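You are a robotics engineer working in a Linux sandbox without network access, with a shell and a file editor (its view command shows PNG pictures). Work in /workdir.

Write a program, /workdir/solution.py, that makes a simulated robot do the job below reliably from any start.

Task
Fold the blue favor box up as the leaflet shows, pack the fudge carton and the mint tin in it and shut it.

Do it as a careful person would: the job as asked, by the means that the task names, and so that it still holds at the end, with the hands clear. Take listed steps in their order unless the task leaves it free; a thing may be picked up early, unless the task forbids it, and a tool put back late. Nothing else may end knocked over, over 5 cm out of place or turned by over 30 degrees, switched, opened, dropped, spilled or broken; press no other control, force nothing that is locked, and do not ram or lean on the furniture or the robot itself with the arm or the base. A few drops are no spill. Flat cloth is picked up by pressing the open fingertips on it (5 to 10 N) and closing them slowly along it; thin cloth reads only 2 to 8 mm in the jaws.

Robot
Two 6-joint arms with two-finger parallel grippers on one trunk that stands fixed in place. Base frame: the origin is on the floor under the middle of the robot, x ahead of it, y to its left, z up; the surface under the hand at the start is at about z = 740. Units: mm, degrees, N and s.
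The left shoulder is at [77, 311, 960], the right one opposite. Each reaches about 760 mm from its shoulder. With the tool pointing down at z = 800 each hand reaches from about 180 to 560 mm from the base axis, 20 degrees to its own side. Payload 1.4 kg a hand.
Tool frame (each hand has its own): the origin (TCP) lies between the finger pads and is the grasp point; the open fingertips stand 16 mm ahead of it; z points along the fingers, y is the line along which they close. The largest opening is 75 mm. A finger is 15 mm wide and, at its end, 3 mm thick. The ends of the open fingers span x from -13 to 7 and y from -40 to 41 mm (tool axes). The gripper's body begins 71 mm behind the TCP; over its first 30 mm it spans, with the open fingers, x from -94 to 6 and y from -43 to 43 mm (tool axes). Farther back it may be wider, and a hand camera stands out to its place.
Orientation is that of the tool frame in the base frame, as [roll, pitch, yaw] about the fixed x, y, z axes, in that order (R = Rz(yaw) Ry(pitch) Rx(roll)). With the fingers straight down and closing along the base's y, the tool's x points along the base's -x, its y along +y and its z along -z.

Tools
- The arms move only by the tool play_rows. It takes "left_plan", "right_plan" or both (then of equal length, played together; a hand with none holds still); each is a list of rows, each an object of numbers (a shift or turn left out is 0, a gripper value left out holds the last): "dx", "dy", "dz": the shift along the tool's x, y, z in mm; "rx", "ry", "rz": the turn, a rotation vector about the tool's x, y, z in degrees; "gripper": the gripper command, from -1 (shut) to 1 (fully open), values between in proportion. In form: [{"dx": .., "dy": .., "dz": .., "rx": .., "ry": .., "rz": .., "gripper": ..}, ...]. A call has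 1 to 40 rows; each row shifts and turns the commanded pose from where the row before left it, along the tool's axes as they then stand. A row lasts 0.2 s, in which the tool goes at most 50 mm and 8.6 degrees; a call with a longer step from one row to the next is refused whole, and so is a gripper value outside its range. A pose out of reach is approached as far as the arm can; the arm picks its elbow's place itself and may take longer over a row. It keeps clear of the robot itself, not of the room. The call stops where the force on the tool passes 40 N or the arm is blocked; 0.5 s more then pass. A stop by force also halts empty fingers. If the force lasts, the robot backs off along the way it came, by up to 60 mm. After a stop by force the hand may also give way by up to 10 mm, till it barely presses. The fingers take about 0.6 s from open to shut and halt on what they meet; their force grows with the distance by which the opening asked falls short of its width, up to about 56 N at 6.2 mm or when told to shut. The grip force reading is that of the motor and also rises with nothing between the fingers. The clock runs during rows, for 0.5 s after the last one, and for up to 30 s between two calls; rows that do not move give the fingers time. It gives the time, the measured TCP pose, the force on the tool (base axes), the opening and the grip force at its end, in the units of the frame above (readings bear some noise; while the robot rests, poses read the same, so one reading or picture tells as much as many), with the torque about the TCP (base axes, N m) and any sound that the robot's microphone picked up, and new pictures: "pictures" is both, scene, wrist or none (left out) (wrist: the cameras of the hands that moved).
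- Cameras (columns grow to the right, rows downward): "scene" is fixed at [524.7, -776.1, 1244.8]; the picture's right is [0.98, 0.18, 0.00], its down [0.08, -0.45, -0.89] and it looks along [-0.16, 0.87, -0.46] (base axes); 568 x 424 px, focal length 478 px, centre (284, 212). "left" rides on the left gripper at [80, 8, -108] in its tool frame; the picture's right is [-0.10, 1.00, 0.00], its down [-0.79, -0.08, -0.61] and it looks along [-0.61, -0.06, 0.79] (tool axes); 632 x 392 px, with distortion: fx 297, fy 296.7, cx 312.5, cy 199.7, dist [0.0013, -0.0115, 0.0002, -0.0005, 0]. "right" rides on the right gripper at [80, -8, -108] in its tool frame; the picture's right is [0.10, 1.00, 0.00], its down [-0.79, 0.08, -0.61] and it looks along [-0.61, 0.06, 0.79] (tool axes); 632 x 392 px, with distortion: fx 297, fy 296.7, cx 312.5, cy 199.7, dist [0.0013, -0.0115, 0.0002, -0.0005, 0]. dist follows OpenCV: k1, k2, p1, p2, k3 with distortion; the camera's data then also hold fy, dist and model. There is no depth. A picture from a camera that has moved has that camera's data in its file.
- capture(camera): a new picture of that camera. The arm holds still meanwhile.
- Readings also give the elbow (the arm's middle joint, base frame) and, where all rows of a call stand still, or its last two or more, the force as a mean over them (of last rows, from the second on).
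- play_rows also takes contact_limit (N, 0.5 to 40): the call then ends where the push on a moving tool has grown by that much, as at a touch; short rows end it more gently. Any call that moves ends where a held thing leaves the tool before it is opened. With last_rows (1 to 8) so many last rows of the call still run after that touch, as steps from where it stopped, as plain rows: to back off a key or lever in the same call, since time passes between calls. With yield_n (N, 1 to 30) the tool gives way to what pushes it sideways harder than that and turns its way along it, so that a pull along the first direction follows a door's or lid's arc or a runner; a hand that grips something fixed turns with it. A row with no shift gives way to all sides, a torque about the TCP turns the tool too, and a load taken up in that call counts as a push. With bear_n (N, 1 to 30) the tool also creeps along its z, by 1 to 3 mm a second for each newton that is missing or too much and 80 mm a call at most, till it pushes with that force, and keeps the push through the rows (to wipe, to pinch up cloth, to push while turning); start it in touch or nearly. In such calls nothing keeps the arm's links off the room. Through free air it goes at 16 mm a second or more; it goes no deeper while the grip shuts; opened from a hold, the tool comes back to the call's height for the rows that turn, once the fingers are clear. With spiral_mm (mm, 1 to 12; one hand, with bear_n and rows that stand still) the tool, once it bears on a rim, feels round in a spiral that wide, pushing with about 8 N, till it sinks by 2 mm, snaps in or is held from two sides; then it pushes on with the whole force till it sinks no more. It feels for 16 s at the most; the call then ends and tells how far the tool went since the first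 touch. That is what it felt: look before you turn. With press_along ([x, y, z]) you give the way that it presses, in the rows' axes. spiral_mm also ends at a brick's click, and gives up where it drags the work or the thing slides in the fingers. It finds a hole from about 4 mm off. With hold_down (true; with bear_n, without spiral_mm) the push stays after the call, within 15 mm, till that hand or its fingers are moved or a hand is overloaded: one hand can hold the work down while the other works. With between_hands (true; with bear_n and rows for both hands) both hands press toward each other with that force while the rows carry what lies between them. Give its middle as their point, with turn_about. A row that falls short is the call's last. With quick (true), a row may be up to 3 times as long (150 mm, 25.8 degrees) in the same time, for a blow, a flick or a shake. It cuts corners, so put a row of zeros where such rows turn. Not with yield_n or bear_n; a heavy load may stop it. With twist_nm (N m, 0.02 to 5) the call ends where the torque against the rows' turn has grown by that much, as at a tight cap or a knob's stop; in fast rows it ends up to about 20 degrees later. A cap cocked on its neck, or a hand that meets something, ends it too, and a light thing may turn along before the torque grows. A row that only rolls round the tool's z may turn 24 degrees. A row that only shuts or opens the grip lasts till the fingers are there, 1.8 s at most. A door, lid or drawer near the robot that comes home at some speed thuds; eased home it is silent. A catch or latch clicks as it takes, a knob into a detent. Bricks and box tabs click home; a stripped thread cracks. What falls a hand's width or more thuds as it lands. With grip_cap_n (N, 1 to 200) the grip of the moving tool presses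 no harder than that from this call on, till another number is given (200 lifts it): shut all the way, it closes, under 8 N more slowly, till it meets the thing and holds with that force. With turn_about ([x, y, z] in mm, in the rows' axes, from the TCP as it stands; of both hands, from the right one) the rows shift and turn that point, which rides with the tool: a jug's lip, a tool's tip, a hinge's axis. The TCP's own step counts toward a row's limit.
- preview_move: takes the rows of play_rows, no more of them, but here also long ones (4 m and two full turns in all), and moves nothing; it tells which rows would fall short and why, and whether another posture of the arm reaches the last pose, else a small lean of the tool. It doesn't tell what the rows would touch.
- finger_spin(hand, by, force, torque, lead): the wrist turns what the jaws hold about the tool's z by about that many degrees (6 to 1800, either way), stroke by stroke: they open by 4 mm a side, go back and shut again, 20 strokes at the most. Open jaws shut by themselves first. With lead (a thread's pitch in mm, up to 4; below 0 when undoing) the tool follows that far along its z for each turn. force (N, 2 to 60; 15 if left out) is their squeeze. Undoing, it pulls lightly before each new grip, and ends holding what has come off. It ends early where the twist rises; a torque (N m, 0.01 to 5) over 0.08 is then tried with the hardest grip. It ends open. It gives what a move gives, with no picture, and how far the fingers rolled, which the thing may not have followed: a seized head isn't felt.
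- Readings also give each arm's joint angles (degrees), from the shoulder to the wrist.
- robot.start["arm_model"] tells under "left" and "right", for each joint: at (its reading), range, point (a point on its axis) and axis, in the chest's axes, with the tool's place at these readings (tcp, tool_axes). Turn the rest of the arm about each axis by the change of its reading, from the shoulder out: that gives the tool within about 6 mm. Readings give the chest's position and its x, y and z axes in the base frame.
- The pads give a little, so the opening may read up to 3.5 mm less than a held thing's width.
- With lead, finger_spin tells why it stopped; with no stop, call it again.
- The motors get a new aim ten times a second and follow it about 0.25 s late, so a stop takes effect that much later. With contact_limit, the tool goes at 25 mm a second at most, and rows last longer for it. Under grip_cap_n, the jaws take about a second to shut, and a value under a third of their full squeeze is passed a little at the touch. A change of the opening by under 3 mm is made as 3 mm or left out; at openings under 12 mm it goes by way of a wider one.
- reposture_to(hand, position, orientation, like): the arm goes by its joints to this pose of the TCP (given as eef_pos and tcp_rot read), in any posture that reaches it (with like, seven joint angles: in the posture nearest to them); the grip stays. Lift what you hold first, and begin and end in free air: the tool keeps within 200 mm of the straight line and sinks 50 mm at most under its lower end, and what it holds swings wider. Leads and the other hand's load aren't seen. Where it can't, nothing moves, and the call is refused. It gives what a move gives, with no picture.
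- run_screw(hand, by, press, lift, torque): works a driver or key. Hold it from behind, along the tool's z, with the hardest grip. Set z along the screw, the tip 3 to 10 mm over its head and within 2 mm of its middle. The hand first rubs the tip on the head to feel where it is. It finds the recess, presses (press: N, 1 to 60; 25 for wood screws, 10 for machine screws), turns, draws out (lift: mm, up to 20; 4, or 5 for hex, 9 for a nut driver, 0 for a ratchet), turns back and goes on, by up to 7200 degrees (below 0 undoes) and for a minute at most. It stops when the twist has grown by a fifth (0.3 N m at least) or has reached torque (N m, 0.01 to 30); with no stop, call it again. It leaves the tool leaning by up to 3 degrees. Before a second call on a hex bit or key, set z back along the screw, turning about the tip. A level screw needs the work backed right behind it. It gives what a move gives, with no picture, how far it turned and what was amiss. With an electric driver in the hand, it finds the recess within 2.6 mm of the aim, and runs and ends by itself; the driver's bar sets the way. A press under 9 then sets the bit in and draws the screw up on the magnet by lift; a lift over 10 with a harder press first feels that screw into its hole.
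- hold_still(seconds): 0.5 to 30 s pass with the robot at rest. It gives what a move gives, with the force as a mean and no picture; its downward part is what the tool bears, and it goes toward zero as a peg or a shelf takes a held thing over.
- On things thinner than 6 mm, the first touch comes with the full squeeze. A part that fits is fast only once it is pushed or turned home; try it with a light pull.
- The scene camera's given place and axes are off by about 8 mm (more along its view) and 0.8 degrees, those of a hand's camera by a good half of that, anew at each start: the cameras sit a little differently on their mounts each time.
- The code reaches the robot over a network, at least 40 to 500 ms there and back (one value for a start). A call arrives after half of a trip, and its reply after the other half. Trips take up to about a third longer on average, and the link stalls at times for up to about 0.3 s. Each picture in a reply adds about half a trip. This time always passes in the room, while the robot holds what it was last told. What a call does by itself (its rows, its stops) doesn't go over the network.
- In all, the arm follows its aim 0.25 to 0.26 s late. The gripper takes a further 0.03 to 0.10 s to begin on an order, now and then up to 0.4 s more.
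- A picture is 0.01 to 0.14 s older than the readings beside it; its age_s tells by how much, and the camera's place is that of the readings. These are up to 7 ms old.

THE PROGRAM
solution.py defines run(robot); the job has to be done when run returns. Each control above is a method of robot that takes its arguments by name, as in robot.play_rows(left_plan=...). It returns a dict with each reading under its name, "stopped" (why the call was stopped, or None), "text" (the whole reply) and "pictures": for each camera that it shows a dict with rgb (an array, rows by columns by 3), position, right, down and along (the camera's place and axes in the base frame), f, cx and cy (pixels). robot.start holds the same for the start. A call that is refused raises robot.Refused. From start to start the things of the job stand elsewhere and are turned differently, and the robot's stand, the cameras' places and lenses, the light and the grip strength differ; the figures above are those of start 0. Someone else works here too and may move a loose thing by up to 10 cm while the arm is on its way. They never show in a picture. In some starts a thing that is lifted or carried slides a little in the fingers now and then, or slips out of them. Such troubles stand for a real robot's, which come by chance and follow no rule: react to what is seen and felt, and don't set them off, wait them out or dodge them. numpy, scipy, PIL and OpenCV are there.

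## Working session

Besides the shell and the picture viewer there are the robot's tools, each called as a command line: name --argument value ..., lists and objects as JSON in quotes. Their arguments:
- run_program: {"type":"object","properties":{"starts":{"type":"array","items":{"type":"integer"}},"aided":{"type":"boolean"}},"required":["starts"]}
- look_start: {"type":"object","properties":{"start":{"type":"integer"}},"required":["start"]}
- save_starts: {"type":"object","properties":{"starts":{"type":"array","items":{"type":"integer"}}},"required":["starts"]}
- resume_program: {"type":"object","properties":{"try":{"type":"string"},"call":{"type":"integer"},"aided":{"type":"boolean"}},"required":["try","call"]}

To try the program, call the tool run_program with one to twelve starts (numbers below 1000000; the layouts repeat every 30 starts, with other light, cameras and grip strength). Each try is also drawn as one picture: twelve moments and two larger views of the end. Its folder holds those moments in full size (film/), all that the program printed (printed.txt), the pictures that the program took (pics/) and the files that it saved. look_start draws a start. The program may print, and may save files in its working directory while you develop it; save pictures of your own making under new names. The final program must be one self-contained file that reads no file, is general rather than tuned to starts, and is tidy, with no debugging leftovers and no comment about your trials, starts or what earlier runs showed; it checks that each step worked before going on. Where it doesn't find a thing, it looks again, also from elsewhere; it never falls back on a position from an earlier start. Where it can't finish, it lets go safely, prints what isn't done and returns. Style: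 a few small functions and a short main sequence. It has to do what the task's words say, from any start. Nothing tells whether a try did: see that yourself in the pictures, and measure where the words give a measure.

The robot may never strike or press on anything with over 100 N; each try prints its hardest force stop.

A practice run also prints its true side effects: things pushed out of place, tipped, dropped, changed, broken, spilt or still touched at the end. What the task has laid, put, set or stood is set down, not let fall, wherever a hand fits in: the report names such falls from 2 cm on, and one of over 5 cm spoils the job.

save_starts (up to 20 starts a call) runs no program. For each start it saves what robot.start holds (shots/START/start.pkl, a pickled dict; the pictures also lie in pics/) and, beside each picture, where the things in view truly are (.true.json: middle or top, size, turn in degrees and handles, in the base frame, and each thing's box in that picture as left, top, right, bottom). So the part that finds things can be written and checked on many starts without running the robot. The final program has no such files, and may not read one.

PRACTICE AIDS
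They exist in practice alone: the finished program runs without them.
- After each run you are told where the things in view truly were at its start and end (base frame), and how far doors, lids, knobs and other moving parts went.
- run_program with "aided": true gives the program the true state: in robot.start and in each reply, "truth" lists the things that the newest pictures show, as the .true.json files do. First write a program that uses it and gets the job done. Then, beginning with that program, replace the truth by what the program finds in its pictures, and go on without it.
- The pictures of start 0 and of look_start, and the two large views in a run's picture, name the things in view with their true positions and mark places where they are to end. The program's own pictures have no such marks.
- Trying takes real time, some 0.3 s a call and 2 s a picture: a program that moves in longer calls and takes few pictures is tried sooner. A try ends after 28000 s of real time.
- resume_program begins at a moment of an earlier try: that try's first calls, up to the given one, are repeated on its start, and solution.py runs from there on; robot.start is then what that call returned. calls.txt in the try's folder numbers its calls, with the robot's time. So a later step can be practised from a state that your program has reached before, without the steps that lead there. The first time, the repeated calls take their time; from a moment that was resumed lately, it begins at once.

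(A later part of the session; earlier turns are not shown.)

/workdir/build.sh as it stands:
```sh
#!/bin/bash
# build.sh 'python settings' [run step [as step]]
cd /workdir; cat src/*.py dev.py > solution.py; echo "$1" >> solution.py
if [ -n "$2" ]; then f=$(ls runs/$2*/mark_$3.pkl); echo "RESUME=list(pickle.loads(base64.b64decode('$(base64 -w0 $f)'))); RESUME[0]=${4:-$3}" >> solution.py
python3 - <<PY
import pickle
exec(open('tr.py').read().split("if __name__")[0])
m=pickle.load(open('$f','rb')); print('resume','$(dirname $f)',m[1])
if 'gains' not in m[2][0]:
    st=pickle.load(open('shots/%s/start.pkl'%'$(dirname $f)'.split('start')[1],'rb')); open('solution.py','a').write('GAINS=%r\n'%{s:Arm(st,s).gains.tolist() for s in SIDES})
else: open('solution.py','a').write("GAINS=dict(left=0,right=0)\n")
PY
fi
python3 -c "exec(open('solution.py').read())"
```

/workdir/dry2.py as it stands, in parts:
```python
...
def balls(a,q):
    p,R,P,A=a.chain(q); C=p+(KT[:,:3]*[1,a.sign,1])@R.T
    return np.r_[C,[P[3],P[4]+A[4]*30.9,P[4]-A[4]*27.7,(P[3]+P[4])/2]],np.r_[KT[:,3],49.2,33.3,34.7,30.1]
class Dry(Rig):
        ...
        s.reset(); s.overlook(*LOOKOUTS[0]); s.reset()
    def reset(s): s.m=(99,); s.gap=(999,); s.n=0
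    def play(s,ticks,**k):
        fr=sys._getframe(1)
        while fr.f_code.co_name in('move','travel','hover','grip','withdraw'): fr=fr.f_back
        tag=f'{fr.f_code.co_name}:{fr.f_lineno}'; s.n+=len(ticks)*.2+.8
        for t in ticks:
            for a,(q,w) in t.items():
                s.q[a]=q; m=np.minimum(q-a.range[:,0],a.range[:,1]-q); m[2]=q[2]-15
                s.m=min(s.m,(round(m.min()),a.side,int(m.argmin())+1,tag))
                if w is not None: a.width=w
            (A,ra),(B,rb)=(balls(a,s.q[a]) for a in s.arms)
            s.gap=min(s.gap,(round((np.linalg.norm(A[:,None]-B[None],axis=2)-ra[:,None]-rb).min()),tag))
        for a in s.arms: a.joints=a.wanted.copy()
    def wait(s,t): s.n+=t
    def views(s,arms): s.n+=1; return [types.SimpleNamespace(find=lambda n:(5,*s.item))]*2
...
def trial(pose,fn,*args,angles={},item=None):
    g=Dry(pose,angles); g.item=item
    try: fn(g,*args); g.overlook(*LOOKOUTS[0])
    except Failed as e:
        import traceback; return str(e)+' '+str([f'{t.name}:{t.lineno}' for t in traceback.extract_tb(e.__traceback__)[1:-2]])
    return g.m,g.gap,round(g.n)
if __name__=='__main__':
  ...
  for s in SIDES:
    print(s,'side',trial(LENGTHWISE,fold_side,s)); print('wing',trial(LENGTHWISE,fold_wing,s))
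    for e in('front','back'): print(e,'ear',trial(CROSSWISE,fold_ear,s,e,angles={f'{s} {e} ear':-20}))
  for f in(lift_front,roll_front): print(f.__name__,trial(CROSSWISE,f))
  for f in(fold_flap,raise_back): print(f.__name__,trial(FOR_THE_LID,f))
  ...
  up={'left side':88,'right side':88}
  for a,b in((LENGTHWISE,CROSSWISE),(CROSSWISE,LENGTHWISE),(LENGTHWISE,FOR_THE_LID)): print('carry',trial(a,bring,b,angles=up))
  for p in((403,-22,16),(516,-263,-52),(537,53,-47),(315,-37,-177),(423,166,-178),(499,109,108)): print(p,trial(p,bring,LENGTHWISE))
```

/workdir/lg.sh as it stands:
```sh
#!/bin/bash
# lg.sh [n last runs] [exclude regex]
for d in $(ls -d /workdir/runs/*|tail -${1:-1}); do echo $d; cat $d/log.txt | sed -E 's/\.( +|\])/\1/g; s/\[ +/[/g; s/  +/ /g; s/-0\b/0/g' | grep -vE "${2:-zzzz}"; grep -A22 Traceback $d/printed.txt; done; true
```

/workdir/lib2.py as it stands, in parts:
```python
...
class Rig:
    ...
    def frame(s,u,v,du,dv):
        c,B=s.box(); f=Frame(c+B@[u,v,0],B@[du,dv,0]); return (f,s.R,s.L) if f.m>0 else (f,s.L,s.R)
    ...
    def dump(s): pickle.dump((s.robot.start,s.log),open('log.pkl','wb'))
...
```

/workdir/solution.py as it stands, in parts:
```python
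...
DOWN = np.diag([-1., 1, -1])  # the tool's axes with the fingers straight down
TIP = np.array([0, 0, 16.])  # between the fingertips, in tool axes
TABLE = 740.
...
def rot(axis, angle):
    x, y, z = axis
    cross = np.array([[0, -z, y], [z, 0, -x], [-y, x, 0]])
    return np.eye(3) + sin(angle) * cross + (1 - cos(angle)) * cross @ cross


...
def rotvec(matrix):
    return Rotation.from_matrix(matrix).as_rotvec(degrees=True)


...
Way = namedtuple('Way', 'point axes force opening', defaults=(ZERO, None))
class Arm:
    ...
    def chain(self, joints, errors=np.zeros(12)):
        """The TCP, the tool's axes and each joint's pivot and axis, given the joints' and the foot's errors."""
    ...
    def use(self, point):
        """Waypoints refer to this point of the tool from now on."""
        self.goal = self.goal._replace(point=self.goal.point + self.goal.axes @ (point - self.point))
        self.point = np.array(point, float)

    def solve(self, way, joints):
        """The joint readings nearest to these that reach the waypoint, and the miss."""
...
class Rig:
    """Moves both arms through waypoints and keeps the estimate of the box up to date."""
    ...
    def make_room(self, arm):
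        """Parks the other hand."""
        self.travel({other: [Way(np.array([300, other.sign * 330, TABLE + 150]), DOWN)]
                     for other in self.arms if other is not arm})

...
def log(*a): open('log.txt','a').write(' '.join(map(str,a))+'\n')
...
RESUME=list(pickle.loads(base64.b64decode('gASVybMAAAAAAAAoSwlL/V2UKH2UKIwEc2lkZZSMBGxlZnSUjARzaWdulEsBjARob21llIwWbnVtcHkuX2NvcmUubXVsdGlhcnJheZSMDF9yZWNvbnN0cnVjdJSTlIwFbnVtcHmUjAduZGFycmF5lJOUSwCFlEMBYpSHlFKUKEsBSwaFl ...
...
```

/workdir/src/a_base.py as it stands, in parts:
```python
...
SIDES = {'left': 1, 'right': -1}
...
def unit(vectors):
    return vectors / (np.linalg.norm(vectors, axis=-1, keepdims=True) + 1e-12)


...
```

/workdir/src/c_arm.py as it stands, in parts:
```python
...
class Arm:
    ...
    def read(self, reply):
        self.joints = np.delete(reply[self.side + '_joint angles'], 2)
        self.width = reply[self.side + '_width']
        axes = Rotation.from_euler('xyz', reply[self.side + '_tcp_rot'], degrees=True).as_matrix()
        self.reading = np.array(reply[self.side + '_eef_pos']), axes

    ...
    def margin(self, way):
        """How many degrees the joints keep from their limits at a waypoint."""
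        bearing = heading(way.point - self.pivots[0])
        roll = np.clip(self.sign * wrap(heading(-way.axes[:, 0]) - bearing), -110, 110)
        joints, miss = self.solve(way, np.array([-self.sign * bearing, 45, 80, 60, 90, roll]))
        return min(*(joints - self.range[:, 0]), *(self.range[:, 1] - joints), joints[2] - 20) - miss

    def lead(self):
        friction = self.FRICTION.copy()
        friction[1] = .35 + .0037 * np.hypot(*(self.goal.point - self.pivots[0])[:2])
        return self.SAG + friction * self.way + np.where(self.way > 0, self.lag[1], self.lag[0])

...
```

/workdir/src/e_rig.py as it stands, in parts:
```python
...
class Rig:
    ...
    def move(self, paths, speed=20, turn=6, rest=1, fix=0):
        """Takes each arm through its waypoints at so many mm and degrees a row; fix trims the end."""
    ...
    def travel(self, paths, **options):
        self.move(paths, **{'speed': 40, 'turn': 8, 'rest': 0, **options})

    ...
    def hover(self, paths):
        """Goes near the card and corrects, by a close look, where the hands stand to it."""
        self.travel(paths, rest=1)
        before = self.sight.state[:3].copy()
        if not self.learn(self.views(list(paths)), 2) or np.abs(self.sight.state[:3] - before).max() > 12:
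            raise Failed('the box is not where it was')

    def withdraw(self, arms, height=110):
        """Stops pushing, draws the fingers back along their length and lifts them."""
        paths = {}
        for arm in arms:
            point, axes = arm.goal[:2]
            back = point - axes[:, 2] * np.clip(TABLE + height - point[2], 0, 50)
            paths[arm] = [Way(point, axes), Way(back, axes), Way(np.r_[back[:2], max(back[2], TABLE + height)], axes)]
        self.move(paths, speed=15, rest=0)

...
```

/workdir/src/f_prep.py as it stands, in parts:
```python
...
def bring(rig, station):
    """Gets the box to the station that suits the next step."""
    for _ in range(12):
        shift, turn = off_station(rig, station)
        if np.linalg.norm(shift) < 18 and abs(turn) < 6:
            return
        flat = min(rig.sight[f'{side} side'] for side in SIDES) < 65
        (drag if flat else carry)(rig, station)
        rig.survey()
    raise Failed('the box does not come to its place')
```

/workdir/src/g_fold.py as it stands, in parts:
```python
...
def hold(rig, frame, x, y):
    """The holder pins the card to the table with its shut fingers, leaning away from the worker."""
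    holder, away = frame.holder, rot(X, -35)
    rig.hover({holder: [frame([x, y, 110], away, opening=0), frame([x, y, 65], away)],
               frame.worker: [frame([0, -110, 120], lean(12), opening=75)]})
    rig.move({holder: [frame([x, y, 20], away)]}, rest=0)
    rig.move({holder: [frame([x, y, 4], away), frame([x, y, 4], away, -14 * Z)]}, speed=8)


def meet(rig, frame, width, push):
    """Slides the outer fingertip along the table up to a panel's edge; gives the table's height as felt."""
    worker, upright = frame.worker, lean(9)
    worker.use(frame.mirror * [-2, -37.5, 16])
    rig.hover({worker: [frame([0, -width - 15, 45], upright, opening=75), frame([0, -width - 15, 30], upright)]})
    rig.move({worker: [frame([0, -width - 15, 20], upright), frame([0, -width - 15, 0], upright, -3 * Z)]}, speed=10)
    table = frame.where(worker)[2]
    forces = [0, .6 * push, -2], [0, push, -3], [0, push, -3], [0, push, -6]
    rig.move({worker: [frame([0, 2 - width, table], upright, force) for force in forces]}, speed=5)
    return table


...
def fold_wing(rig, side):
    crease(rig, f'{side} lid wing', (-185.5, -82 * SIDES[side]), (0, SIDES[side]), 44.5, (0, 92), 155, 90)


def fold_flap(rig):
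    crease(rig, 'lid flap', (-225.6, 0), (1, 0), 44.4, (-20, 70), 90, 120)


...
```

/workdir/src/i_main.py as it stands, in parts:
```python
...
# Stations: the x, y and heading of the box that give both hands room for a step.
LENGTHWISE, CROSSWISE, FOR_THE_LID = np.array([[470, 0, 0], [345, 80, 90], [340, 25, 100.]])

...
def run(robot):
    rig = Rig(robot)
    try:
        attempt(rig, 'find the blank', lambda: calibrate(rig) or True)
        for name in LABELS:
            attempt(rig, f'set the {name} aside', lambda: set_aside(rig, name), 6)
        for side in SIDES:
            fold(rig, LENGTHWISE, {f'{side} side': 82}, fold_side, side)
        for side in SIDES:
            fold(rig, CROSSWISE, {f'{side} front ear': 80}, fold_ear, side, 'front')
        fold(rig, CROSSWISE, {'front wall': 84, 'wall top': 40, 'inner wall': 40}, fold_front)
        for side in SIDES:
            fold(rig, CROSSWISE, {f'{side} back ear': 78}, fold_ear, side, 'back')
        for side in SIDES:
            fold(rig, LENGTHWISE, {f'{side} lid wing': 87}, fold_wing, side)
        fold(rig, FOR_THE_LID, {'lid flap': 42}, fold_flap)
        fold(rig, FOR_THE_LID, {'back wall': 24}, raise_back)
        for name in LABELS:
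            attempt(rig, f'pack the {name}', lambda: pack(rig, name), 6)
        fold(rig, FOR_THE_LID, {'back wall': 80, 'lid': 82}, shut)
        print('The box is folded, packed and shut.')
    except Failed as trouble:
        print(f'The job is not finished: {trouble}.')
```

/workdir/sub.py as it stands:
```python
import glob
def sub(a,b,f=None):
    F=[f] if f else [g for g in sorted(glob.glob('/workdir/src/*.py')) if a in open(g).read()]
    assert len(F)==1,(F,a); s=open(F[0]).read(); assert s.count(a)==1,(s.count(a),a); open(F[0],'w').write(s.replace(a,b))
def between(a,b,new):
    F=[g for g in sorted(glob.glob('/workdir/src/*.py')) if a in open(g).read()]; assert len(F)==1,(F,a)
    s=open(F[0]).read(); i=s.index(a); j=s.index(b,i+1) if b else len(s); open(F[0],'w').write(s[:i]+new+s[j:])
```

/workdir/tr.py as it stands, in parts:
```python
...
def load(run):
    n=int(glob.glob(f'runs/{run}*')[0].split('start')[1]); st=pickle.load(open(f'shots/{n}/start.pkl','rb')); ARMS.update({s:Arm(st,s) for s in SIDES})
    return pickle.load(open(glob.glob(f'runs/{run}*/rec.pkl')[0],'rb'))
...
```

```bash
cd /workdir && ./lg.sh 1 "hold rl ok 0.[789]" | sed -E 's/ (wt|iw)=[0-9-]+\/[0-9]+//g'
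```

```text
/workdir/runs/079_start22
== 9 fold the left back ear call 253 t 0
 #255 step lr ok 0.83 [344 86 91] err [-9 3 1] lbe=-15/-14 1s
 260 fold_ear:12 l[96 101 64] d[-3 -1 -6] w65 fw=90 wt=85 iw=94 ls=89 lfe=90 lbe=-14 rs=90 rfe=90 rbe=-34
 #261 fold_ear l ok 0.75 [345 85 90] err [-8 2 0] 0s
 263 fold_ear:13 l[102 103 30] d[2 1 -1] w65
 264 fold_ear:14 l[76 100 31] d[8 0 2] w2 ls=91 lbe=22
 265 fold_ear:17 l[72 23 30] d[8 5 -1] w2 bw=-2 lbe=148
 267 fold_ear:19 l[51 60 31] d[9 2 0] w2 lid=2 lbe=88
 269 fold_ear:21 l[43 56 108] d[2 -2 -2] w30 r[4 225 110] d[2 -3 0] w0
 #271 step lr ok 0.90 [355 86 88] err [-8 2 0] lbe=90/88 1s
== 10 fold the right back ear call 271 t 645
 #273 step lr ok 0.89 [355 86 88] err [-8 2 0] rbe=-35/-34 1s
 278 fold_ear:12 l[-114 88 69] d[-3 -3 -1] w65
 #279 fold_ear l ok 0.88 [356 87 88] err [-7 3 0] 0s
 281 fold_ear:13 l[-112 92 31] d[-1 2 0] w65
 282 fold_ear:14 l[-73 96 28] d[-3 2 -1] w2 bw=0 lid=0 rbe=24
 283 fold_ear:17 l[-68 21 29] d[0 -2 -2] w2 bw=-3 lid=2 rbe=149
 285 fold_ear:19 l[-48 58 29] d[0 0 -2] w2 bw=-2 rbe=90
 287 fold_ear:21 l[-47 58 109] d[1 0 -1] w30 r[1 227 110] d[2 -2 0] w0 lid=1
 #289 step lr ok 0.89 [353 88 88] err [-8 2 0] rbe=90/89 1s
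== 11 fold the left lid wing call 289 t 701
 #291 step lr ok 0.90 [352 90 89] err [-9 4 1] llw=-2/0 1s
 #294 carry l ok 0.79 [353 89 88] err [-8 3 0] 0s
 #303 bring lr ok 0.85 [425 38 33] err [-9 3 0] 1s
 #306 carry l ok 0.83 [425 37 33] err [-9 2 0] 0s
 #315 bring lr ok 0.88 [473 4 0] err [-9 2 0] 1s
 #317 hold lr ok 0.81 [473 4 0] err [-9 2 0] 1s
 #321 meet r ok 0.83 [474 5 -1] err [-8 3 -1] 0s
 324 lift:16 r[-4 -41 2] d[-4 -1 -7] w75 llw=6
 325 lift:16 r[-3 -38 14] d[-3 -3 -7] w75 llw=22
 326 lift:16 r[-3 -34 21] d[-3 -6 -7] w75 llw=33
 #330 meet r ok 0.83 [473 6 0] err [-9 4 0] 0s
 333 lift:16 r[-5 -39 4] d[-5 -2 -4] w75 llw=23
 334 lift:16 r[-5 -36 11] d[-5 -6 -7] w75 llw=33
 335 lift:16 r[-6 -30 20] d[-6 -8 -7] w75 llw=47
 336 lift:16 r[-6 -19 27] d[-6 -8 -5] w75 llw=66
 337 lift:16 r[-7 -12 30] d[-7 -8 -3] w75 llw=76
 338 overbend:9 r[-4 22 13] d[-4 -6 -5] w44 llw=150
 339 overbend:11 r[-6 24 9] d[-6 -7 -5] w44 llw=159
 341 overbend:19 r[0 -43 88] d[0 1 -2] w44 llw=96
 #344 step lr ok 0.82 [474 3 0] err [-8 1 0] llw=97/96 1s
== 12 fold the right lid wing call 344 t 829
 #346 step lr ok 0.84 [474 3 0] err [-8 1 0] rlw=0/0 1s
 ! right hand out of reach, approached as far as the arm can: row 6 (row 6: the arm would meet the robot's body; short by 7.0 mm and 1.0 degrees)
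 TROUBLE #350 a hand could not follow its path ['step:1212', 'fold_wing:963', 'crease:947', 'hold:869', '_move:1275', 'move:579']
 ! right hand out of reach, approached as far as the arm can: row 1 (row 1: the arm would meet the robot's body; short by 13.0 mm and 2.0 degrees)
 #358 step lr ok 0.84 [473 5 0] err [-9 3 0] rlw=-1/0 1s
 ! right hand out of reach, approached as far as the arm can: row 6 (row 6: the arm would meet the robot's body; short by 7.0 mm and 1.0 degrees)
 TROUBLE #362 a hand could not follow its path ['step:1212', 'fold_wing:963', 'crease:947', 'hold:869', '_move:1275', 'move:579']
 ! right hand out of reach, approached as far as the arm can: row 1 (row 1: the arm would meet the robot's body; short by 13.0 mm and 2.0 degrees)
 #370 step lr ok 0.86 [473 4 0] err [-9 2 0] rlw=-1/0 1s
 ! right hand out of reach, approached as far as the arm can: row 6 (row 6: the arm would meet the robot's body; short by 7.0 mm and 1.0 degrees)
 TROUBLE #374 a hand could not follow its path ['step:1212', 'fold_wing:963', 'crease:947', 'hold:869', '_move:1275', 'move:579']
 ! right hand out of reach, approached as far as the arm can: row 1 (row 1: the arm would meet the robot's body; short by 13.0 mm and 2.0 degrees)
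END call 380 t 897.4 pics 23
```

```bash
cd /workdir && ./build.sh "VERB=0" 079 12 && cat >> solution.py <<'EOF'
def run(robot):
    for d in RESUME[2]: d['goal']=Way(*d['goal'])
    rig=Rig(robot); rig.make_room(rig.right); a=rig.right; a.use(TIP)
    def ok(p,R):
        q,miss=a.solve(Way(np.array(p,float),R),np.array([-30,45,80,60,90,-30.])); P,A=a.chain(q)[:2]; p0,A0=a.sent
        mid=np.array([380,p[1],TABLE+120])
        r1=dict(zip(('dx','dy','dz','rx','ry','rz'),np.r_[(mid-p0)@A0,rotvec(A0.T@A)].tolist())); r2=dict(zip(('dx','dy','dz'),((P-mid)@A).tolist()))
        t=robot.preview_move(right_plan=[r1,r2])['text']
        return 'body' not in t,P,A,t
    out=[]
    for name,R in (('down',DOWN),('lean35',rot(X,35)@DOWN),('lean35p10',rot(X,35)@rot(Y,10)@DOWN)):
        for y in (40,-10,-100,-180):
            row=[]
            for z in (-25,5,60):
                lo,hi=150,330
                for _ in range(6):
                    m=(lo+hi)/2; g,P,A,t=ok([m,y,TABLE+z],R)
                    if g: hi=m
                    else: lo=m
                row.append(round(hi)); out.append((ok([hi,y,TABLE+z],R)[1:3]))
            log(name,y,row,(out[-1][0]+out[-1][1]@[91,-7,-128]).round())
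    log(t); pickle.dump(out,open('body.pkl','wb'))
EOF
```

```text
resume runs/079_start22 344
```

resume_program --try "runs/079_start22" --call 344 --aided true

```text
start 22: the program ran to its end; ended at 915 s after 253 calls; force stops 0; side effects: none; picture: runs/080_start22/film.png
truly, at the start (base frame, mm): blue favor box middle [394.0, -85.0, 741.0], turned 134.0 degrees; fudge carton middle [442.0, 228.0, 749.0], turned 127.0 degrees; blue favor box inside top [393.0, -86.0, 743.0], turned 134.0 degrees; mint tin middle [460.0, -410.0, 749.0], turned 97.0 degrees; blue favor box right side middle [316.0, -5.0, 741.0], turned to -0.0 degrees (shut 90.0, open 0.0); blue favor box right front ear middle [379.0, 56.0, 741.0], turned to -0.0 degrees (shut 90.0, open 0.0); blue favor box right back ear middle [254.0, -65.0, 741.0], turned to 0.0 degrees (shut 90.0, open 0.0); blue favor box lid middle [273.0, -203.0, 741.0], turned to -0.0 degrees (shut 90.0, open 0.0); blue favor box back wall middle [331.0, -146.0, 741.0], turned to -0.0 degrees (shut 90.0, open 0.0); blue favor box right lid wing middle [201.0, -133.0, 741.0], turned to 0.0 degrees (shut 90.0, open 0.0); blue favor box front wall middle [457.0, -24.0, 741.0], turned to -0.0 degrees (shut 90.0, open 0.0); blue favor box wall top middle [478.0, -4.0, 741.0], turned to -0.0 degrees (shut 90.0, open 0.0); blue favor box lid flap middle [217.0, -257.0, 741.0], turned to 0.0 degrees (shut 90.0, open 0.0); blue favor box left lid wing middle [340.0, -277.0, 741.0], turned to 0.0 degrees (shut 90.0, open 0.0); blue favor box left back ear middle [410.0, -226.0, 741.0], turned to 0.0 degrees (shut 90.0, open 0.0); blue favor box inner wall middle [498.0, 15.0, 741.0], turned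 to -0.0 degrees (shut 90.0, open 0.0)
truly, at the end (base frame, mm): blue favor box middle [483.0, 3.0, 742.0], turned 90.0 degrees; fudge carton middle [342.0, 414.0, 749.0], turned 180.0 degrees; blue favor box inside top [481.0, 3.0, 743.0], turned 90.0 degrees; mint tin middle [460.0, -410.0, 749.0], turned 97.0 degrees; blue favor box left side middle [482.0, -83.0, 767.0], turned to 91.4 degrees (shut 90.0, open 0.0); blue favor box left back ear middle [423.0, -54.0, 766.0], turned to 87.6 degrees (shut 90.0, open 0.0); blue favor box left lid wing middle [310.0, -77.0, 760.0], turned to 96.3 degrees (shut 90.0, open 0.0); blue favor box right lid wing middle [311.0, 104.0, 742.0], turned to 0.4 degrees (shut 90.0, open 0.0); blue favor box back wall middle [395.0, 3.0, 742.0], turned to -0.1 degrees (shut 90.0, open 0.0); blue favor box wall top middle [541.0, 3.0, 793.0], turned to 85.4 degrees (shut 90.0, open 0.0); blue favor box lid middle [313.0, 3.0, 741.0], turned to 0.1 degrees (shut 90.0, open 0.0); blue favor box right back ear middle [424.0, 60.0, 767.0], turned to 88.6 degrees (shut 90.0, open 0.0); blue favor box inner wall middle [537.0, 3.0, 768.0], turned to 93.7 degrees (shut 90.0, open 0.0); blue favor box front wall middle [544.0, 3.0, 767.0], turned to 89.5 degrees (shut 90.0, open 0.0); blue favor box right side middle [483.0, 89.0, 767.0], turned to 90.8 degrees (shut 90.0, open 0.0); blue favor box lid flap middle [236.0, 3.0, 742.0], turned to 0.3 degrees (shut 90.0, open 0.0)
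truly, parts that move: blue favor box right side turns from 90 (shut) to 0 (open) degrees: -0 at the start, -0 to 91.4 on the way, 90.8 at the end; blue favor box right front ear turns from 90 (shut) to 0 (open) degrees: -0 at the start, -0 to 89.6 on the way, 89.6 at the end; blue favor box right back ear turns from 90 (shut) to 0 (open) degrees: 0 at the start, -34.4 to 149.4 on the way, 88.6 at the end; blue favor box lid turns from 90 (shut) to 0 (open) degrees: -0 at the start, -0 to 2.7 on the way, 0.1 at the end; blue favor box back wall turns from 90 (shut) to 0 (open) degrees: -0 at the start, -3.4 to 0.4 on the way, -0.1 at the end; blue favor box right lid wing turns from 90 (shut) to 0 (open) degrees: 0 at the start, 0 to 0.4 on the way, 0.4 at the end; blue favor box front wall turns from 90 (shut) to 0 (open) degrees: -0 at the start, -0 to 89.5 on the way, 89.5 at the end; blue favor box wall top turns from 90 (shut) to 0 (open) degrees: -0 at the start, -0 to 85.4 on the way, 85.4 at the end
```

```bash
cd /workdir && ./lg.sh 1 | cut -c1-400
```

```text
/workdir/runs/080_start22
down 40 [268, 170, 170] [76 33 946]
down -10 [265, 170, 167] [74 -17 944]
down -100 [265, 167, 167] [75 -108 942]
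down -180 [265, 178, 164] [73 -189 940]
lean35 40 [265, 265, 167] [74 -45 913]
lean35 -10 [265, 265, 167] [75 -96 912]
lean35 -100 [262, 265, 167] [76 -187 908]
lean35 -180 [262, 262, 192] [102 -271 907]
lean35p10 40 [240, 237, 167] [100 -54 923]
lean35p10 -10 [240, 237, 164] [97 -104 921]
lean35p10 -100 [240, 234, 164] [99 -196 919]
lean35p10 -180 [240, 234, 172] [108 -279 918]
right hand would fall short: row 2 (row 2: the arm would meet the robot's body; short by 4.0 mm and 0.0 degrees; no clear posture reaches the last pose from here; it does with the tool turned by [-11.0, 7.0, 7.0] degrees about the base axes)
```

```bash
cd /workdir && python3 -c "
import pickle,numpy as np
np.set_printoptions(precision=0,suppress=True)
o=pickle.load(open('runs/080_start22/body.pkl','rb'))
for k in range(0,36,3): print(*[(P+A@[91,-7,-128]).round() for P,A in o[k:k+3]],o[k][0].round())"
```

```text
[175.  35. 860.] [ 76.  35. 891.] [ 76.  33. 946.] [273.  50. 738.]
[173. -15. 859.] [ 77. -16. 889.] [ 74. -17. 944.] [271.  -1. 737.]
[ 174. -106.  857.] [  75. -106.  887.] [  75. -108.  942.] [273. -94. 735.]
[ 175. -188.  856.] [  88. -188.  885.] [  73. -189.  940.] [ 274. -177.  734.]
[174. -44. 828.] [174. -45. 858.] [ 74. -45. 913.] [271.  39. 736.]
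[175. -95. 826.] [174. -95. 856.] [ 75. -96. 912.] [272. -12. 734.]
[ 173. -187.  824.] [ 176. -187.  854.] [  76. -187.  908.] [ 270. -106.  730.]
[ 174. -270.  823.] [ 173. -270.  853.] [ 102. -271.  907.] [ 269. -190.  727.]
[174. -52. 838.] [171. -53. 868.] [100. -54. 923.] [248.  39. 734.]
[ 175. -103.  836.] [ 172. -104.  866.] [  97. -104.  921.] [248. -12. 732.]
[ 176. -195.  834.] [ 170. -196.  864.] [  99. -196.  919.] [ 249. -106.  728.]
[ 177. -278.  834.] [ 171. -278.  863.] [ 108. -279.  918.] [ 249. -190.  725.]
```

```bash
cd /workdir && python3 - <<'EOF'
from sub import *
sub("    def reset(s): s.m=(99,); s.gap=(999,); s.n=0","    def reset(s): s.m=(99,); s.gap=(999,); s.n=0; s.body=(999,)",'dry2.py')
sub("                if w is not None: a.width=w","""                if w is not None: a.width=w
                P,A=a.chain(q)[:2]; c=P+A@[91,7*a.sign,-128]; s.body=min(s.body,(round(min(np.hypot(max(c[0]-148,0),max(c[2]-858,0))-27,c[0]-76)),a.side,tag))""",'dry2.py')
sub("return g.m,g.gap,round(g.n)","return g.m,g.gap,g.body,round(g.n)",'dry2.py')
sub("  for f in(lift_front,roll_front): print(f.__name__,trial(CROSSWISE,f))","  for a in(0,22,51): print('front',trial(CROSSWISE,fold_front,angles={'front wall':a,'wall top':a*a/26}))",'dry2.py')
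sub("    def wait(s,t): s.n+=t","    clicks=property(lambda s:2,lambda s,v:None)\n    def wait(s,t): s.n+=t",'dry2.py')
sub("if w is not None: a.width=w","if w is not None: a.width=max(w,2)",'dry2.py')
sub("rot(X, -35)\n    rig.hover({holder: [frame([x, y, 110]","rot(X, -35) @ rot(Y, 10)\n    rig.hover({holder: [frame([x, y, 110]")
EOF
python3 dry2.py | sed "s/'//g"
```

```text
look ((17, left, 4, overlook:105), (91, overlook:105), (181, left, overlook:105), 16)
left side ((6, left, 4, overlook:105), (61, lift:55), (204, right, lift:55), 61)
wing ((19, left, 4, hold:21), (35, lift:55), (23, right, meet:32), 59)
front ear ((18, right, 4, hold:21), (81, fold_ear:142), (87, right, hold:24), 46)
back ear ((11, left, 4, fold_ear:137), (57, fold_ear:139), (98, right, fold_ear:146), 46)
right side ((6, right, 4, overlook:105), (62, lift:55), (204, left, lift:55), 61)
wing ((19, right, 4, hold:21), (35, lift:55), (23, left, meet:32), 59)
front ear ((18, right, 4, hold:21), (64, fold_ear:144), (41, left, fold_ear:138), 46)
back ear ((17, left, 6, fold_ear:142), (55, fold_ear:139), (48, left, fold_ear:144), 45)
front ((18, right, 4, hold:21), (69, lift:55), (82, left, meet:32), 57)
front ((17, right, 4, overlook:105), (36, fold_front:228), (71, left, pinch:200), 61)
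front ((17, right, 4, overlook:105), (36, fold_front:228), (71, left, pinch:200), 57)
fold_flap ((18, left, 4, hold:21), (34, lift:55), (64, left, hold:24), 58)
raise_back ((19, left, 4, hold:21), (69, raise_back:27), (60, right, raise_back:22), 48)
shut ((16, right, 5, lower_lid:64), (38, tuck_flap:97), (33, left, lower_lid:70), 83)
pack ((20, left, 4, overlook:105), (93, overlook:105), (111, left, pick:80), 33) ((20, left, 4, overlook:105), (93, overlook:105), (115, right, pick:80), 36)
carry ((14, left, 4, carry:166), (96, overlook:105), (93, left, carry:169), 50)
carry ((9, left, 6, carry:169), (97, overlook:105), (94, left, carry:167), 50)
carry ((14, left, 4, carry:166), (96, overlook:105), (80, left, carry:169), 52)
(403, -22, 16) ((20, left, 4, overlook:105), (91, overlook:105), (45, right, drag:144), 32)
(516, -263, -52) ((20, left, 4, overlook:105), (91, overlook:105), (83, left, drag:144), 35)
(537, 53, -47) ((20, left, 4, overlook:105), (91, drag:144), (85, left, drag:144), 34)
(315, -37, -177) ((20, left, 4, overlook:105), (88, overlook:105), (37, right, drag:144), 77)
(423, 166, -178) ((20, left, 4, overlook:105), (87, overlook:105), (37, right, drag:144), 78)
(499, 109, 108) ((20, left, 4, overlook:105), (91, overlook:105), (61, left, drag:144), 62)
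```

```bash
cd /workdir && python3 - <<'EOF'
from sub import *
sub("[[470, 0, 0],","[[476, 0, 0],"); sub("np.linalg.norm(shift) < 18 and","np.linalg.norm(shift) < 16 and")
exec(open('dry2.py').read().split("if __name__")[0])
for d in ([16,0,6],[16,0,-6],[-16,0,-6],[-16,0,6]):
    print(d,trial(LENGTHWISE+d,fold_side,'left'),trial(LENGTHWISE+d,fold_wing,'left'))
EOF
./build.sh "VERB=2; STOP=14; KEEP=1; TRIES=3; WATCH=('lift','overbend','raise_back')" 079 12
```

```text
[16, 0, 6] the right hand cannot reach [ 487. -186.  872.] ['fold_side:113', 'crease:102', 'hold:21', 'hover:82', 'travel:58'] ((19, 'left', 4, 'hold:21'), (35, 'lift:55'), (36, 'left', 'hold:24'), 59)
[16, 0, -6] the left hand cannot reach [445.  74. 881.] ['fold_side:113', 'crease:102', 'hold:21', 'hover:82', 'travel:58'] ((18, 'left', 4, 'overlook:105'), (25, 'lift:55'), (30, 'right', 'meet:32'), 59)
[-16, 0, -6] the left hand cannot reach [453.  29. 858.] ['fold_side:113', 'crease:102', 'hold:21', 'hover:82', 'travel:58'] ((19, 'left', 4, 'hold:21'), (24, 'lift:55'), (3, 'right', 'meet:32'), 59)
[-16, 0, 6] ((6, 'right', 4, 'hold:21'), (64, 'lift:55'), (191, 'left', 'hold:24'), 61) ((20, 'left', 4, 'hold:21'), (33, 'lift:55'), (5, 'left', 'hold:24'), 59)
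resume runs/079_start22 344
```

resume_program --try "runs/079_start22" --call 344 --aided true

```text
start 22: the program ran to its end; ended at 1069 s after 110 calls; force stops 0; side effects: none; picture: runs/081_start22/film.png
truly, at the start (base frame, mm): blue favor box middle [394.0, -85.0, 741.0], turned 134.0 degrees; fudge carton middle [442.0, 228.0, 749.0], turned 127.0 degrees; blue favor box inside top [393.0, -86.0, 743.0], turned 134.0 degrees; mint tin middle [460.0, -410.0, 749.0], turned 97.0 degrees; blue favor box right side middle [316.0, -5.0, 741.0], turned to -0.0 degrees (shut 90.0, open 0.0); blue favor box right front ear middle [379.0, 56.0, 741.0], turned to -0.0 degrees (shut 90.0, open 0.0); blue favor box right back ear middle [254.0, -65.0, 741.0], turned to 0.0 degrees (shut 90.0, open 0.0); blue favor box lid middle [273.0, -203.0, 741.0], turned to -0.0 degrees (shut 90.0, open 0.0); blue favor box back wall middle [331.0, -146.0, 741.0], turned to -0.0 degrees (shut 90.0, open 0.0); blue favor box right lid wing middle [201.0, -133.0, 741.0], turned to 0.0 degrees (shut 90.0, open 0.0); blue favor box front wall middle [457.0, -24.0, 741.0], turned to -0.0 degrees (shut 90.0, open 0.0); blue favor box wall top middle [478.0, -4.0, 741.0], turned to -0.0 degrees (shut 90.0, open 0.0); blue favor box lid flap middle [217.0, -257.0, 741.0], turned to 0.0 degrees (shut 90.0, open 0.0); blue favor box left lid wing middle [340.0, -277.0, 741.0], turned to 0.0 degrees (shut 90.0, open 0.0); blue favor box left back ear middle [410.0, -226.0, 741.0], turned to 0.0 degrees (shut 90.0, open 0.0); blue favor box inner wall middle [498.0, 15.0, 741.0], turned to -0.0 degrees (shut 90.0, open 0.0)
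truly, at the end (base frame, mm): blue favor box middle [325.0, 75.0, 742.0], turned -170.0 degrees; fudge carton middle [342.0, 414.0, 749.0], turned 180.0 degrees; blue favor box inside top [326.0, 74.0, 743.0], turned -170.0 degrees; mint tin middle [460.0, -410.0, 749.0], turned 97.0 degrees; blue favor box lid middle [355.0, -91.0, 741.0], turned to 0.0 degrees (shut 90.0, open 0.0); blue favor box back wall middle [341.0, -11.0, 742.0], turned to -0.0 degrees (shut 90.0, open 0.0); blue favor box right lid wing middle [276.0, -109.0, 760.0], turned to 92.3 degrees (shut 90.0, open 0.0); blue favor box right back ear middle [279.0, 7.0, 767.0], turned to 88.2 degrees (shut 90.0, open 0.0); blue favor box left lid wing middle [435.0, -80.0, 760.0], turned to 96.1 degrees (shut 90.0, open 0.0); blue favor box left back ear middle [392.0, 27.0, 766.0], turned to 87.3 degrees (shut 90.0, open 0.0); blue favor box lid flap middle [369.0, -168.0, 742.0], turned to 0.3 degrees (shut 90.0, open 0.0); blue favor box right side middle [241.0, 60.0, 767.0], turned to 90.7 degrees (shut 90.0, open 0.0); blue favor box left side middle [410.0, 90.0, 767.0], turned to 91.2 degrees (shut 90.0, open 0.0); blue favor box inner wall middle [316.0, 129.0, 768.0], turned to 93.7 degrees (shut 90.0, open 0.0); blue favor box wall top middle [315.0, 133.0, 793.0], turned to 85.5 degrees (shut 90.0, open 0.0); blue favor box front wall middle [314.0, 136.0, 767.0], turned to 89.5 degrees (shut 90.0, open 0.0)
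truly, parts that move: blue favor box right side turns from 90 (shut) to 0 (open) degrees: -0 at the start, -0 to 90.8 on the way, 90.7 at the end; blue favor box right front ear turns from 90 (shut) to 0 (open) degrees: -0 at the start, -0 to 89.6 on the way, 89.6 at the end; blue favor box right back ear turns from 90 (shut) to 0 (open) degrees: 0 at the start, 0 to 88.6 on the way, 88.2 at the end; blue favor box lid turns from 90 (shut) to 0 (open) degrees: -0 at the start, -0.1 to 0.1 on the way, 0 at the end; blue favor box back wall turns from 90 (shut) to 0 (open) degrees: -0 at the start, -0.1 to 1.2 on the way, -0 at the end; blue favor box right lid wing turns from 90 (shut) to 0 (open) degrees: 0 at the start, 0 to 155.2 on the way, 92.3 at the end; blue favor box front wall turns from 90 (shut) to 0 (open) degrees: -0 at the start, -0 to 89.5 on the way, 89.5 at the end; blue favor box wall top turns from 90 (shut) to 0 (open) degrees: -0 at the start, -0 to 85.5 on the way, 85.5 at the end
Trouble while trying to fold the lid flap: a hand could not follow its path
Trouble while trying to fold the lid flap: a hand could not follow its path
Trouble while trying to fold the lid flap: a hand could not follow its path
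The job is not finished: could not fold the lid flap.
```

```bash
cd /workdir && ./lg.sh 1 "hold rl ok 0.[789]" | sed -E 's/ (wt|iw)=[0-9-]+\/[0-9]+//g'
```

```text
/workdir/runs/081_start22
== 12 fold the right lid wing call 344 t 0
 #346 step lr ok 0.85 [474 4 0] err [-9 1 0] rlw=0/0 2s
 #352 meet l ok 0.78 [473 4 0] err [-9 1 0] 0s
 355 lift:16 l[2 -39 10] d[2 0 -2] w75 fw=90 wt=85 iw=94 ls=91 lfe=90 lbe=88 llw=96 rs=91 rfe=90 rbe=89 rlw=14
 356 lift:16 l[2 -35 20] d[2 -2 -3] w75 rlw=29
 357 lift:16 l[2 -33 23] d[2 -2 -2] w75 rlw=35
 #361 meet l ok 0.77 [473 4 0] err [-9 1 0] 0s
 364 lift:16 l[0 -37 8] d[0 -1 -2] w75 rlw=28
 365 lift:16 l[0 -34 15] d[0 -5 -5] w75 rlw=39
 366 lift:16 l[0 -26 23] d[0 -7 -5] w75 rlw=52
 367 lift:16 l[0 -15 29] d[0 -7 -3] w75 rlw=71
 368 lift:16 l[0 -12 31] d[0 -7 -2] w75 rlw=75
 369 overbend:9 l[-3 15 16] d[-3 -12 -3] w44 rlw=135
 370 overbend:11 l[-3 19 12] d[-3 -11 -3] w44 rlw=149
 371 overbend:11 l[-3 20 11] d[-3 -11 -5] w44 rlw=154
 373 overbend:19 l[-3 -47 86] d[-3 -2 -4] w44 rlw=92
 #376 step lr ok 0.82 [474 5 0] err [-8 2 0] rlw=92/92 1s
== 13 fold the lid flap call 376 t 902
 #378 step lr ok 0.85 [474 7 0] err [-8 4 0] lf=2/0 1s
 #381 carry l ok 0.83 [473 5 0] err [-9 2 0] 0s
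 #390 bring lr ok 0.68 [389 21 62] err [-9 1 -1] 1s
 #393 carry l ok 0.75 [389 22 62] err [-9 2 -1] 0s
 #402 bring lr ok 0.92 [339 31 100] err [-9 2 0] 1s
 #404 hold lr ok 0.85 [338 32 100] err [-10 3 0] 1s
 #408 meet r ok 0.81 [339 30 100] err [-9 2 0] 0s
 411 lift:16 r[-4 -40 2] d[-4 10 -6] w75 lf=5
 ! right hand out of reach, approached as far as the arm can: row 3 (row 3: the arm would meet the other arm; short by 5.0 mm and 1.0 degrees)
 TROUBLE #412 a hand could not follow its path ['step:1212', 'fold_flap:967', 'crease:949', 'nip:907', 'lift:900', '_move:1275', 'move:579']
 ! left hand out of reach, approached as far as the arm can: row 3 (row 3: the arm would meet the other arm; short by 16.0 mm and 1.0 degrees)
 #420 step lr ok 0.89 [336 33 101] err [-9 1 0] lf=1/0 1s
 #422 hold lr ok 0.86 [335 34 101] err [-10 2 0] 1s
 #426 meet r ok 0.84 [336 34 101] err [-9 3 0] 0s
 429 lift:16 r[-4 -40 3] d[-4 7 -5] w75 lf=7
 ! right hand out of reach, approached as far as the arm can: row 2 (row 2: the arm would meet the other arm; short by 15.0 mm and 2.0 degrees)
 TROUBLE #430 a hand could not follow its path ['step:1212', 'fold_flap:967', 'crease:949', 'nip:907', 'lift:900', '_move:1275', 'move:579']
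 ! left hand out of reach, approached as far as the arm can: row 3 (row 3: the arm would meet the other arm; short by 12.0 mm and 1.0 degrees)
 #438 step lr ok 0.86 [334 36 101] err [-8 1 0] lf=2/0 1s
 #440 hold lr ok 0.85 [333 37 101] err [-9 2 0] 1s
 #444 meet r ok 0.82 [334 36 101] err [-8 2 0] 0s
 447 lift:16 r[-5 -39 4] d[-5 9 -5] w75
 ! right hand out of reach, approached as far as the arm can: row 2 (row 2: the arm would meet the other arm; short by 15.0 mm and 2.0 degrees)
 TROUBLE #448 a hand could not follow its path ['step:1212', 'fold_flap:967', 'crease:949', 'nip:907', 'lift:900', '_move:1275', 'move:579']
END call 454 t 1069.2 pics 18
```

```bash
cd /workdir && python3 - <<'EOF'
from sub import *
sub("""            s.gap=min(s.gap,(round((np.linalg.norm(A[:,None]-B[None],axis=2)-ra[:,None]-rb).min()),tag))""","""            D=np.linalg.norm(A[:,None]-B[None],axis=2)-ra[:,None]-rb
            s.gap=min(s.gap,(round(D.min()),tag,*map(int,np.unravel_index(D.argmin(),D.shape))))""",'dry2.py')
sub("""    return np.r_[C,[P[3]""","""    w=a.width/2; F=np.array([[0,s*(w+1.5),13,5] for s in (1,-1)]+[[-6,s*(w+5),-10,9] for s in (1,-1)]+[[-14,s*(w+8),-35,12] for s in (1,-1)]); F[:,1]=F[:,1].clip(-40,40)
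    return np.r_[C,p+F[:,:3]@R.T,[P[3]""",'dry2.py')
sub("np.r_[KT[:,3],49.2","np.r_[KT[:,3],F[:,3],49.2",'dry2.py')
sub("""        for a in s.arms: a.joints=a.wanted.copy()""","""        for a in s.arms: a.joints=a.wanted.copy() if a.goal.force[1]==0 or 'lift' not in tag else a.solve(a.goal._replace(point=a.goal.point-6*Z),a.wanted)[0]""",'dry2.py')
sub('''    def lead(self):''','''    def eased(self, way):
        """The waypoint, with the fingers leaning outward if it is hard to reach."""
        axis = unit(np.cross(way.point - self.pivots[0], Z))
        leaning = (way._replace(axes=rot(axis, lean) @ way.axes) for lean in range(0, 21, 4))
        return next((way for way in leaning if self.margin(way) > 10), way)

    def lead(self):''')
sub('''        self.move(paths, **{'speed': 40''','''        paths = {arm: [arm.eased(way) for way in path] for arm, path in paths.items()}
        self.move(paths, **{'speed': 40''')
sub('''            paths[arm] = [Way(point, axes), Way(back, axes), Way(np.r_[back[:2], max(back[2], TABLE + height)], axes)]
''','''            top = arm.eased(Way(np.r_[back[:2], max(back[2], TABLE + height)], axes))
            paths[arm] = [Way(point, axes), Way(back, axes), top]
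''')
sub("    holder, away = frame.holder, rot(X, -35) @ rot(Y, 10)\n","    holder, away = frame.holder, rot(X, -35) @ rot(Y, np.interp(frame([x, y, 0]).point[0], [300, 460], [12, -5]))\n")
exec(open('dry2.py').read().split("if __name__")[0])
for d in ([16,0,6],[16,0,-6],[-16,0,-6],[-16,0,6]):
    print(d,trial(LENGTHWISE+d,fold_side,'left'),trial(LENGTHWISE+d,fold_wing,'left'),trial(FOR_THE_LID+d,fold_flap),sep='\n  ')
EOF
```

```text
[16, 0, 6]
  the right hand cannot reach [ 505. -122.  770.] ['fold_side:113', 'crease:104', 'nip:62', 'lift:55']
  ((19, 'left', 4, 'hold:21'), (21, 'lift:55', 6, 11), (40, 'left', 'hold:24'), 60)
  ((10, 'right', 4, 'hold:21'), (19, 'lift:55', 16, 6), (68, 'left', 'hold:24'), 59)
[16, 0, -6]
  ((10, 'right', 4, 'nip:65'), (31, 'lift:55', 6, 9), (199, 'left', 'hold:24'), 60)
  ((18, 'left', 4, 'hold:21'), (10, 'lift:55', 6, 11), (30, 'right', 'meet:32'), 59)
  ((19, 'left', 4, 'hold:21'), (18, 'lift:55', 6, 9), (66, 'left', 'hold:24'), 59)
[-16, 0, -6]
  ((19, 'left', 4, 'hold:21'), (31, 'lift:55', 6, 9), (167, 'left', 'hold:24'), 60)
  ((19, 'left', 4, 'hold:21'), (9, 'lift:55', 6, 11), (3, 'right', 'meet:32'), 59)
  ((18, 'left', 4, 'hold:21'), (17, 'lift:55', 6, 9), (45, 'left', 'hold:24'), 59)
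[-16, 0, 6]
  ((13, 'right', 4, 'overbend:94'), (33, 'lift:55', 6, 11), (138, 'left', 'hold:24'), 61)
  ((19, 'left', 4, 'hold:21'), (21, 'lift:55', 6, 11), (11, 'left', 'hold:24'), 60)
  ((16, 'right', 4, 'hold:21'), (20, 'lift:55', 16, 6), (47, 'left', 'hold:24'), 59)
```

```bash
cd /workdir && python3 - <<'EOF'
from sub import *
sub("worker.use(frame.mirror * [-2, -37.5, 16])","worker.use(frame.mirror * [-2, -28, 16])")
sub("upright, opening=75), frame([0, -width - 15, 30]","upright, opening=56), frame([0, -width - 15, 30]")
sub("""LENGTHWISE, CROSSWISE, FOR_THE_LID = np.array([[476, 0, 0], [345, 80, 90], [340, 25, 100.]])""",
"""FOR_SIDES, FOR_ENDS, FOR_WINGS, FOR_LID = np.array([[455, 0, 0], [345, 80, 90], [482, 0, 0], [340, 25, 100.]])""")
s=open('src/i_main.py').read().replace("LENGTHWISE, {f'{side} side'","FOR_SIDES, {f'{side} side'").replace("LENGTHWISE","FOR_WINGS").replace("CROSSWISE","FOR_ENDS").replace("FOR_THE_LID","FOR_LID"); open('src/i_main.py','w').write(s)
s=open('dry2.py').read().replace("trial(LENGTHWISE,fold_wing","trial(FOR_WINGS,fold_wing").replace("((LENGTHWISE,CROSSWISE),(CROSSWISE,LENGTHWISE),(LENGTHWISE,FOR_THE_LID))","((FOR_SIDES,FOR_ENDS),(FOR_ENDS,FOR_WINGS),(FOR_WINGS,FOR_LID))").replace("LENGTHWISE","FOR_SIDES").replace("CROSSWISE","FOR_ENDS").replace("FOR_THE_LID","FOR_LID"); open('dry2.py','w').write(s)
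sub("(-185.5, -82 * SIDES[side]), (0, SIDES[side]), 44.5, (0, 92)","(-182, -82 * SIDES[side]), (0, SIDES[side]), 44.5, (8, 92)")
sub("44.4, (-20, 70)","44.4, (-28, 72)")
exec(open('dry2.py').read().split("if __name__")[0])
for d in ([16,0,6],[16,0,-6],[-16,0,-6],[-16,0,6]):
    print(d,trial(FOR_SIDES+d,fold_side,'left'),trial(FOR_WINGS+d,fold_wing,'left'),trial(FOR_LID+d,fold_flap),sep='\n  ')
EOF
./build.sh "VERB=2; STOP=16; KEEP=1; TRIES=3; WATCH=('lift','overbend','raise_back','set_down')" 081 13; grep -n "bring lr" runs/081*/log.txt
```

```text
[16, 0, 6]
  ((9, 'right', 4, 'overbend:94'), (49, 'lift:55', 6, 11), (148, 'left', 'hold:24'), 61)
  ((19, 'left', 4, 'hold:21'), (39, 'lift:55', 6, 11), (52, 'left', 'hold:24'), 59)
  ((10, 'right', 4, 'hold:21'), (27, 'lift:55', 16, 6), (63, 'left', 'hold:24'), 59)
[16, 0, -6]
  ((18, 'right', 4, 'hold:21'), (48, 'lift:55', 6, 11), (178, 'left', 'hold:24'), 60)
  ((18, 'left', 4, 'hold:21'), (24, 'lift:55', 6, 11), (39, 'right', 'meet:32'), 59)
  ((18, 'left', 4, 'hold:21'), (30, 'lift:55', 16, 6), (61, 'left', 'hold:24'), 58)
[-16, 0, -6]
  ((19, 'left', 4, 'hold:21'), (46, 'lift:55', 6, 11), (153, 'left', 'hold:24'), 60)
  ((18, 'left', 4, 'hold:21'), (23, 'lift:55', 15, 17), (10, 'right', 'meet:32'), 59)
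  ((18, 'left', 4, 'hold:21'), (29, 'lift:55', 16, 5), (40, 'left', 'hold:24'), 58)
[-16, 0, 6]
  ((12, 'right', 4, 'hold:21'), (49, 'lift:55', 6, 11), (125, 'left', 'hold:24'), 61)
  ((19, 'left', 4, 'hold:21'), (38, 'lift:55', 6, 11), (28, 'left', 'hold:24'), 59)
  ((16, 'right', 4, 'hold:21'), (27, 'lift:55', 16, 6), (42, 'left', 'hold:24'), 59)
resume runs/081_start22 376
22:  #390 bring lr ok 0.68 [389.  21.  62.] err [-9.  1. -1.] wt=68/85 iw=82/94 1s
24:  #402 bring lr ok 0.92 [339.  31. 100.] err [-9.  2.  0.] wt=66/85 iw=82/94 1s
```

resume_program --try "runs/081_start22" --call 376 --aided true

```text
start 22: the program ran to its end; ended at 1175 s after 127 calls; force stops 0; side effects: none; picture: runs/082_start22/film.png
truly, at the start (base frame, mm): blue favor box middle [394.0, -85.0, 741.0], turned 134.0 degrees; fudge carton middle [442.0, 228.0, 749.0], turned 127.0 degrees; blue favor box inside top [393.0, -86.0, 743.0], turned 134.0 degrees; mint tin middle [460.0, -410.0, 749.0], turned 97.0 degrees; blue favor box right side middle [316.0, -5.0, 741.0], turned to -0.0 degrees (shut 90.0, open 0.0); blue favor box right front ear middle [379.0, 56.0, 741.0], turned to -0.0 degrees (shut 90.0, open 0.0); blue favor box right back ear middle [254.0, -65.0, 741.0], turned to 0.0 degrees (shut 90.0, open 0.0); blue favor box lid middle [273.0, -203.0, 741.0], turned to -0.0 degrees (shut 90.0, open 0.0); blue favor box back wall middle [331.0, -146.0, 741.0], turned to -0.0 degrees (shut 90.0, open 0.0); blue favor box right lid wing middle [201.0, -133.0, 741.0], turned to 0.0 degrees (shut 90.0, open 0.0); blue favor box front wall middle [457.0, -24.0, 741.0], turned to -0.0 degrees (shut 90.0, open 0.0); blue favor box wall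 top middle [478.0, -4.0, 741.0], turned to -0.0 degrees (shut 90.0, open 0.0); blue favor box lid flap middle [217.0, -257.0, 741.0], turned to 0.0 degrees (shut 90.0, open 0.0); blue favor box left lid wing middle [340.0, -277.0, 741.0], turned to 0.0 degrees (shut 90.0, open 0.0); blue favor box left back ear middle [410.0, -226.0, 741.0], turned to 0.0 degrees (shut 90.0, open 0.0); blue favor box inner wall middle [498.0, 15.0, 741.0], turned to -0.0 degrees (shut 90.0, open 0.0)
truly, at the end (base frame, mm): blue favor box middle [415.0, 332.0, 752.0], turned 146.0 degrees; fudge carton middle [343.0, 430.0, 749.0], turned -171.0 degrees; blue favor box inside top [414.0, 330.0, 753.0], turned 146.0 degrees; mint tin middle [319.0, 74.0, 749.0], turned -165.0 degrees; blue favor box left lid wing middle [391.0, 153.0, 791.0], turned to 95.0 degrees (shut 90.0, open 0.0); blue favor box left back ear middle [428.0, 247.0, 767.0], turned to 87.4 degrees (shut 90.0, open 0.0); blue favor box left side middle [485.0, 279.0, 777.0], turned to 88.9 degrees (shut 90.0, open 0.0); blue favor box lid middle [323.0, 196.0, 773.0], turned to -0.2 degrees (shut 90.0, open 0.0); blue favor box back wall middle [367.0, 261.0, 749.0], turned to 26.7 degrees (shut 90.0, open 0.0); blue favor box lid flap middle [290.0, 148.0, 809.0], turned to 60.8 degrees (shut 90.0, open 0.0); blue favor box left front ear middle [492.0, 343.0, 787.0], turned to 89.8 degrees (shut 90.0, open 0.0); blue favor box wall top middle [442.0, 372.0, 812.0], turned to 85.4 degrees (shut 90.0, open 0.0); blue favor box inner wall middle [443.0, 373.0, 787.0], turned to 93.7 degrees (shut 90.0, open 0.0); blue favor box right back ear middle [332.0, 312.0, 767.0], turned to 88.1 degrees (shut 90.0,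 open 0.0); blue favor box front wall middle [447.0, 379.0, 788.0], turned to 89.5 degrees (shut 90.0, open 0.0); blue favor box right lid wing middle [257.0, 244.0, 791.0], turned to 92.3 degrees (shut 90.0, open 0.0)
truly, parts that move: blue favor box right side turns from 90 (shut) to 0 (open) degrees: -0 at the start, -0 to 90.8 on the way, 90.6 at the end; blue favor box right front ear turns from 90 (shut) to 0 (open) degrees: -0 at the start, -0 to 89.6 on the way, 89.6 at the end; blue favor box right back ear turns from 90 (shut) to 0 (open) degrees: 0 at the start, 0 to 88.8 on the way, 88.1 at the end; blue favor box lid turns from 90 (shut) to 0 (open) degrees: -0 at the start, -0.2 to 10.5 on the way, -0.2 at the end; blue favor box back wall turns from 90 (shut) to 0 (open) degrees: -0 at the start, -0.1 to 72 on the way, 26.7 at the end; blue favor box right lid wing turns from 90 (shut) to 0 (open) degrees: 0 at the start, 0 to 155.2 on the way, 92.3 at the end; blue favor box front wall turns from 90 (shut) to 0 (open) degrees: -0 at the start, -0 to 89.5 on the way, 89.5 at the end; blue favor box wall top turns from 90 (shut) to 0 (open) degrees: -0 at the start, -0 to 85.5 on the way, 85.4 at the end
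Trouble while trying to fold the back wall: a hand could not follow its path
Trouble while trying to pack the mint tin: the mint tin is not in the right hand
Trouble while trying to pack the mint tin: the mint tin is not to be seen
The job is not finished: could not pack the mint tin.
```

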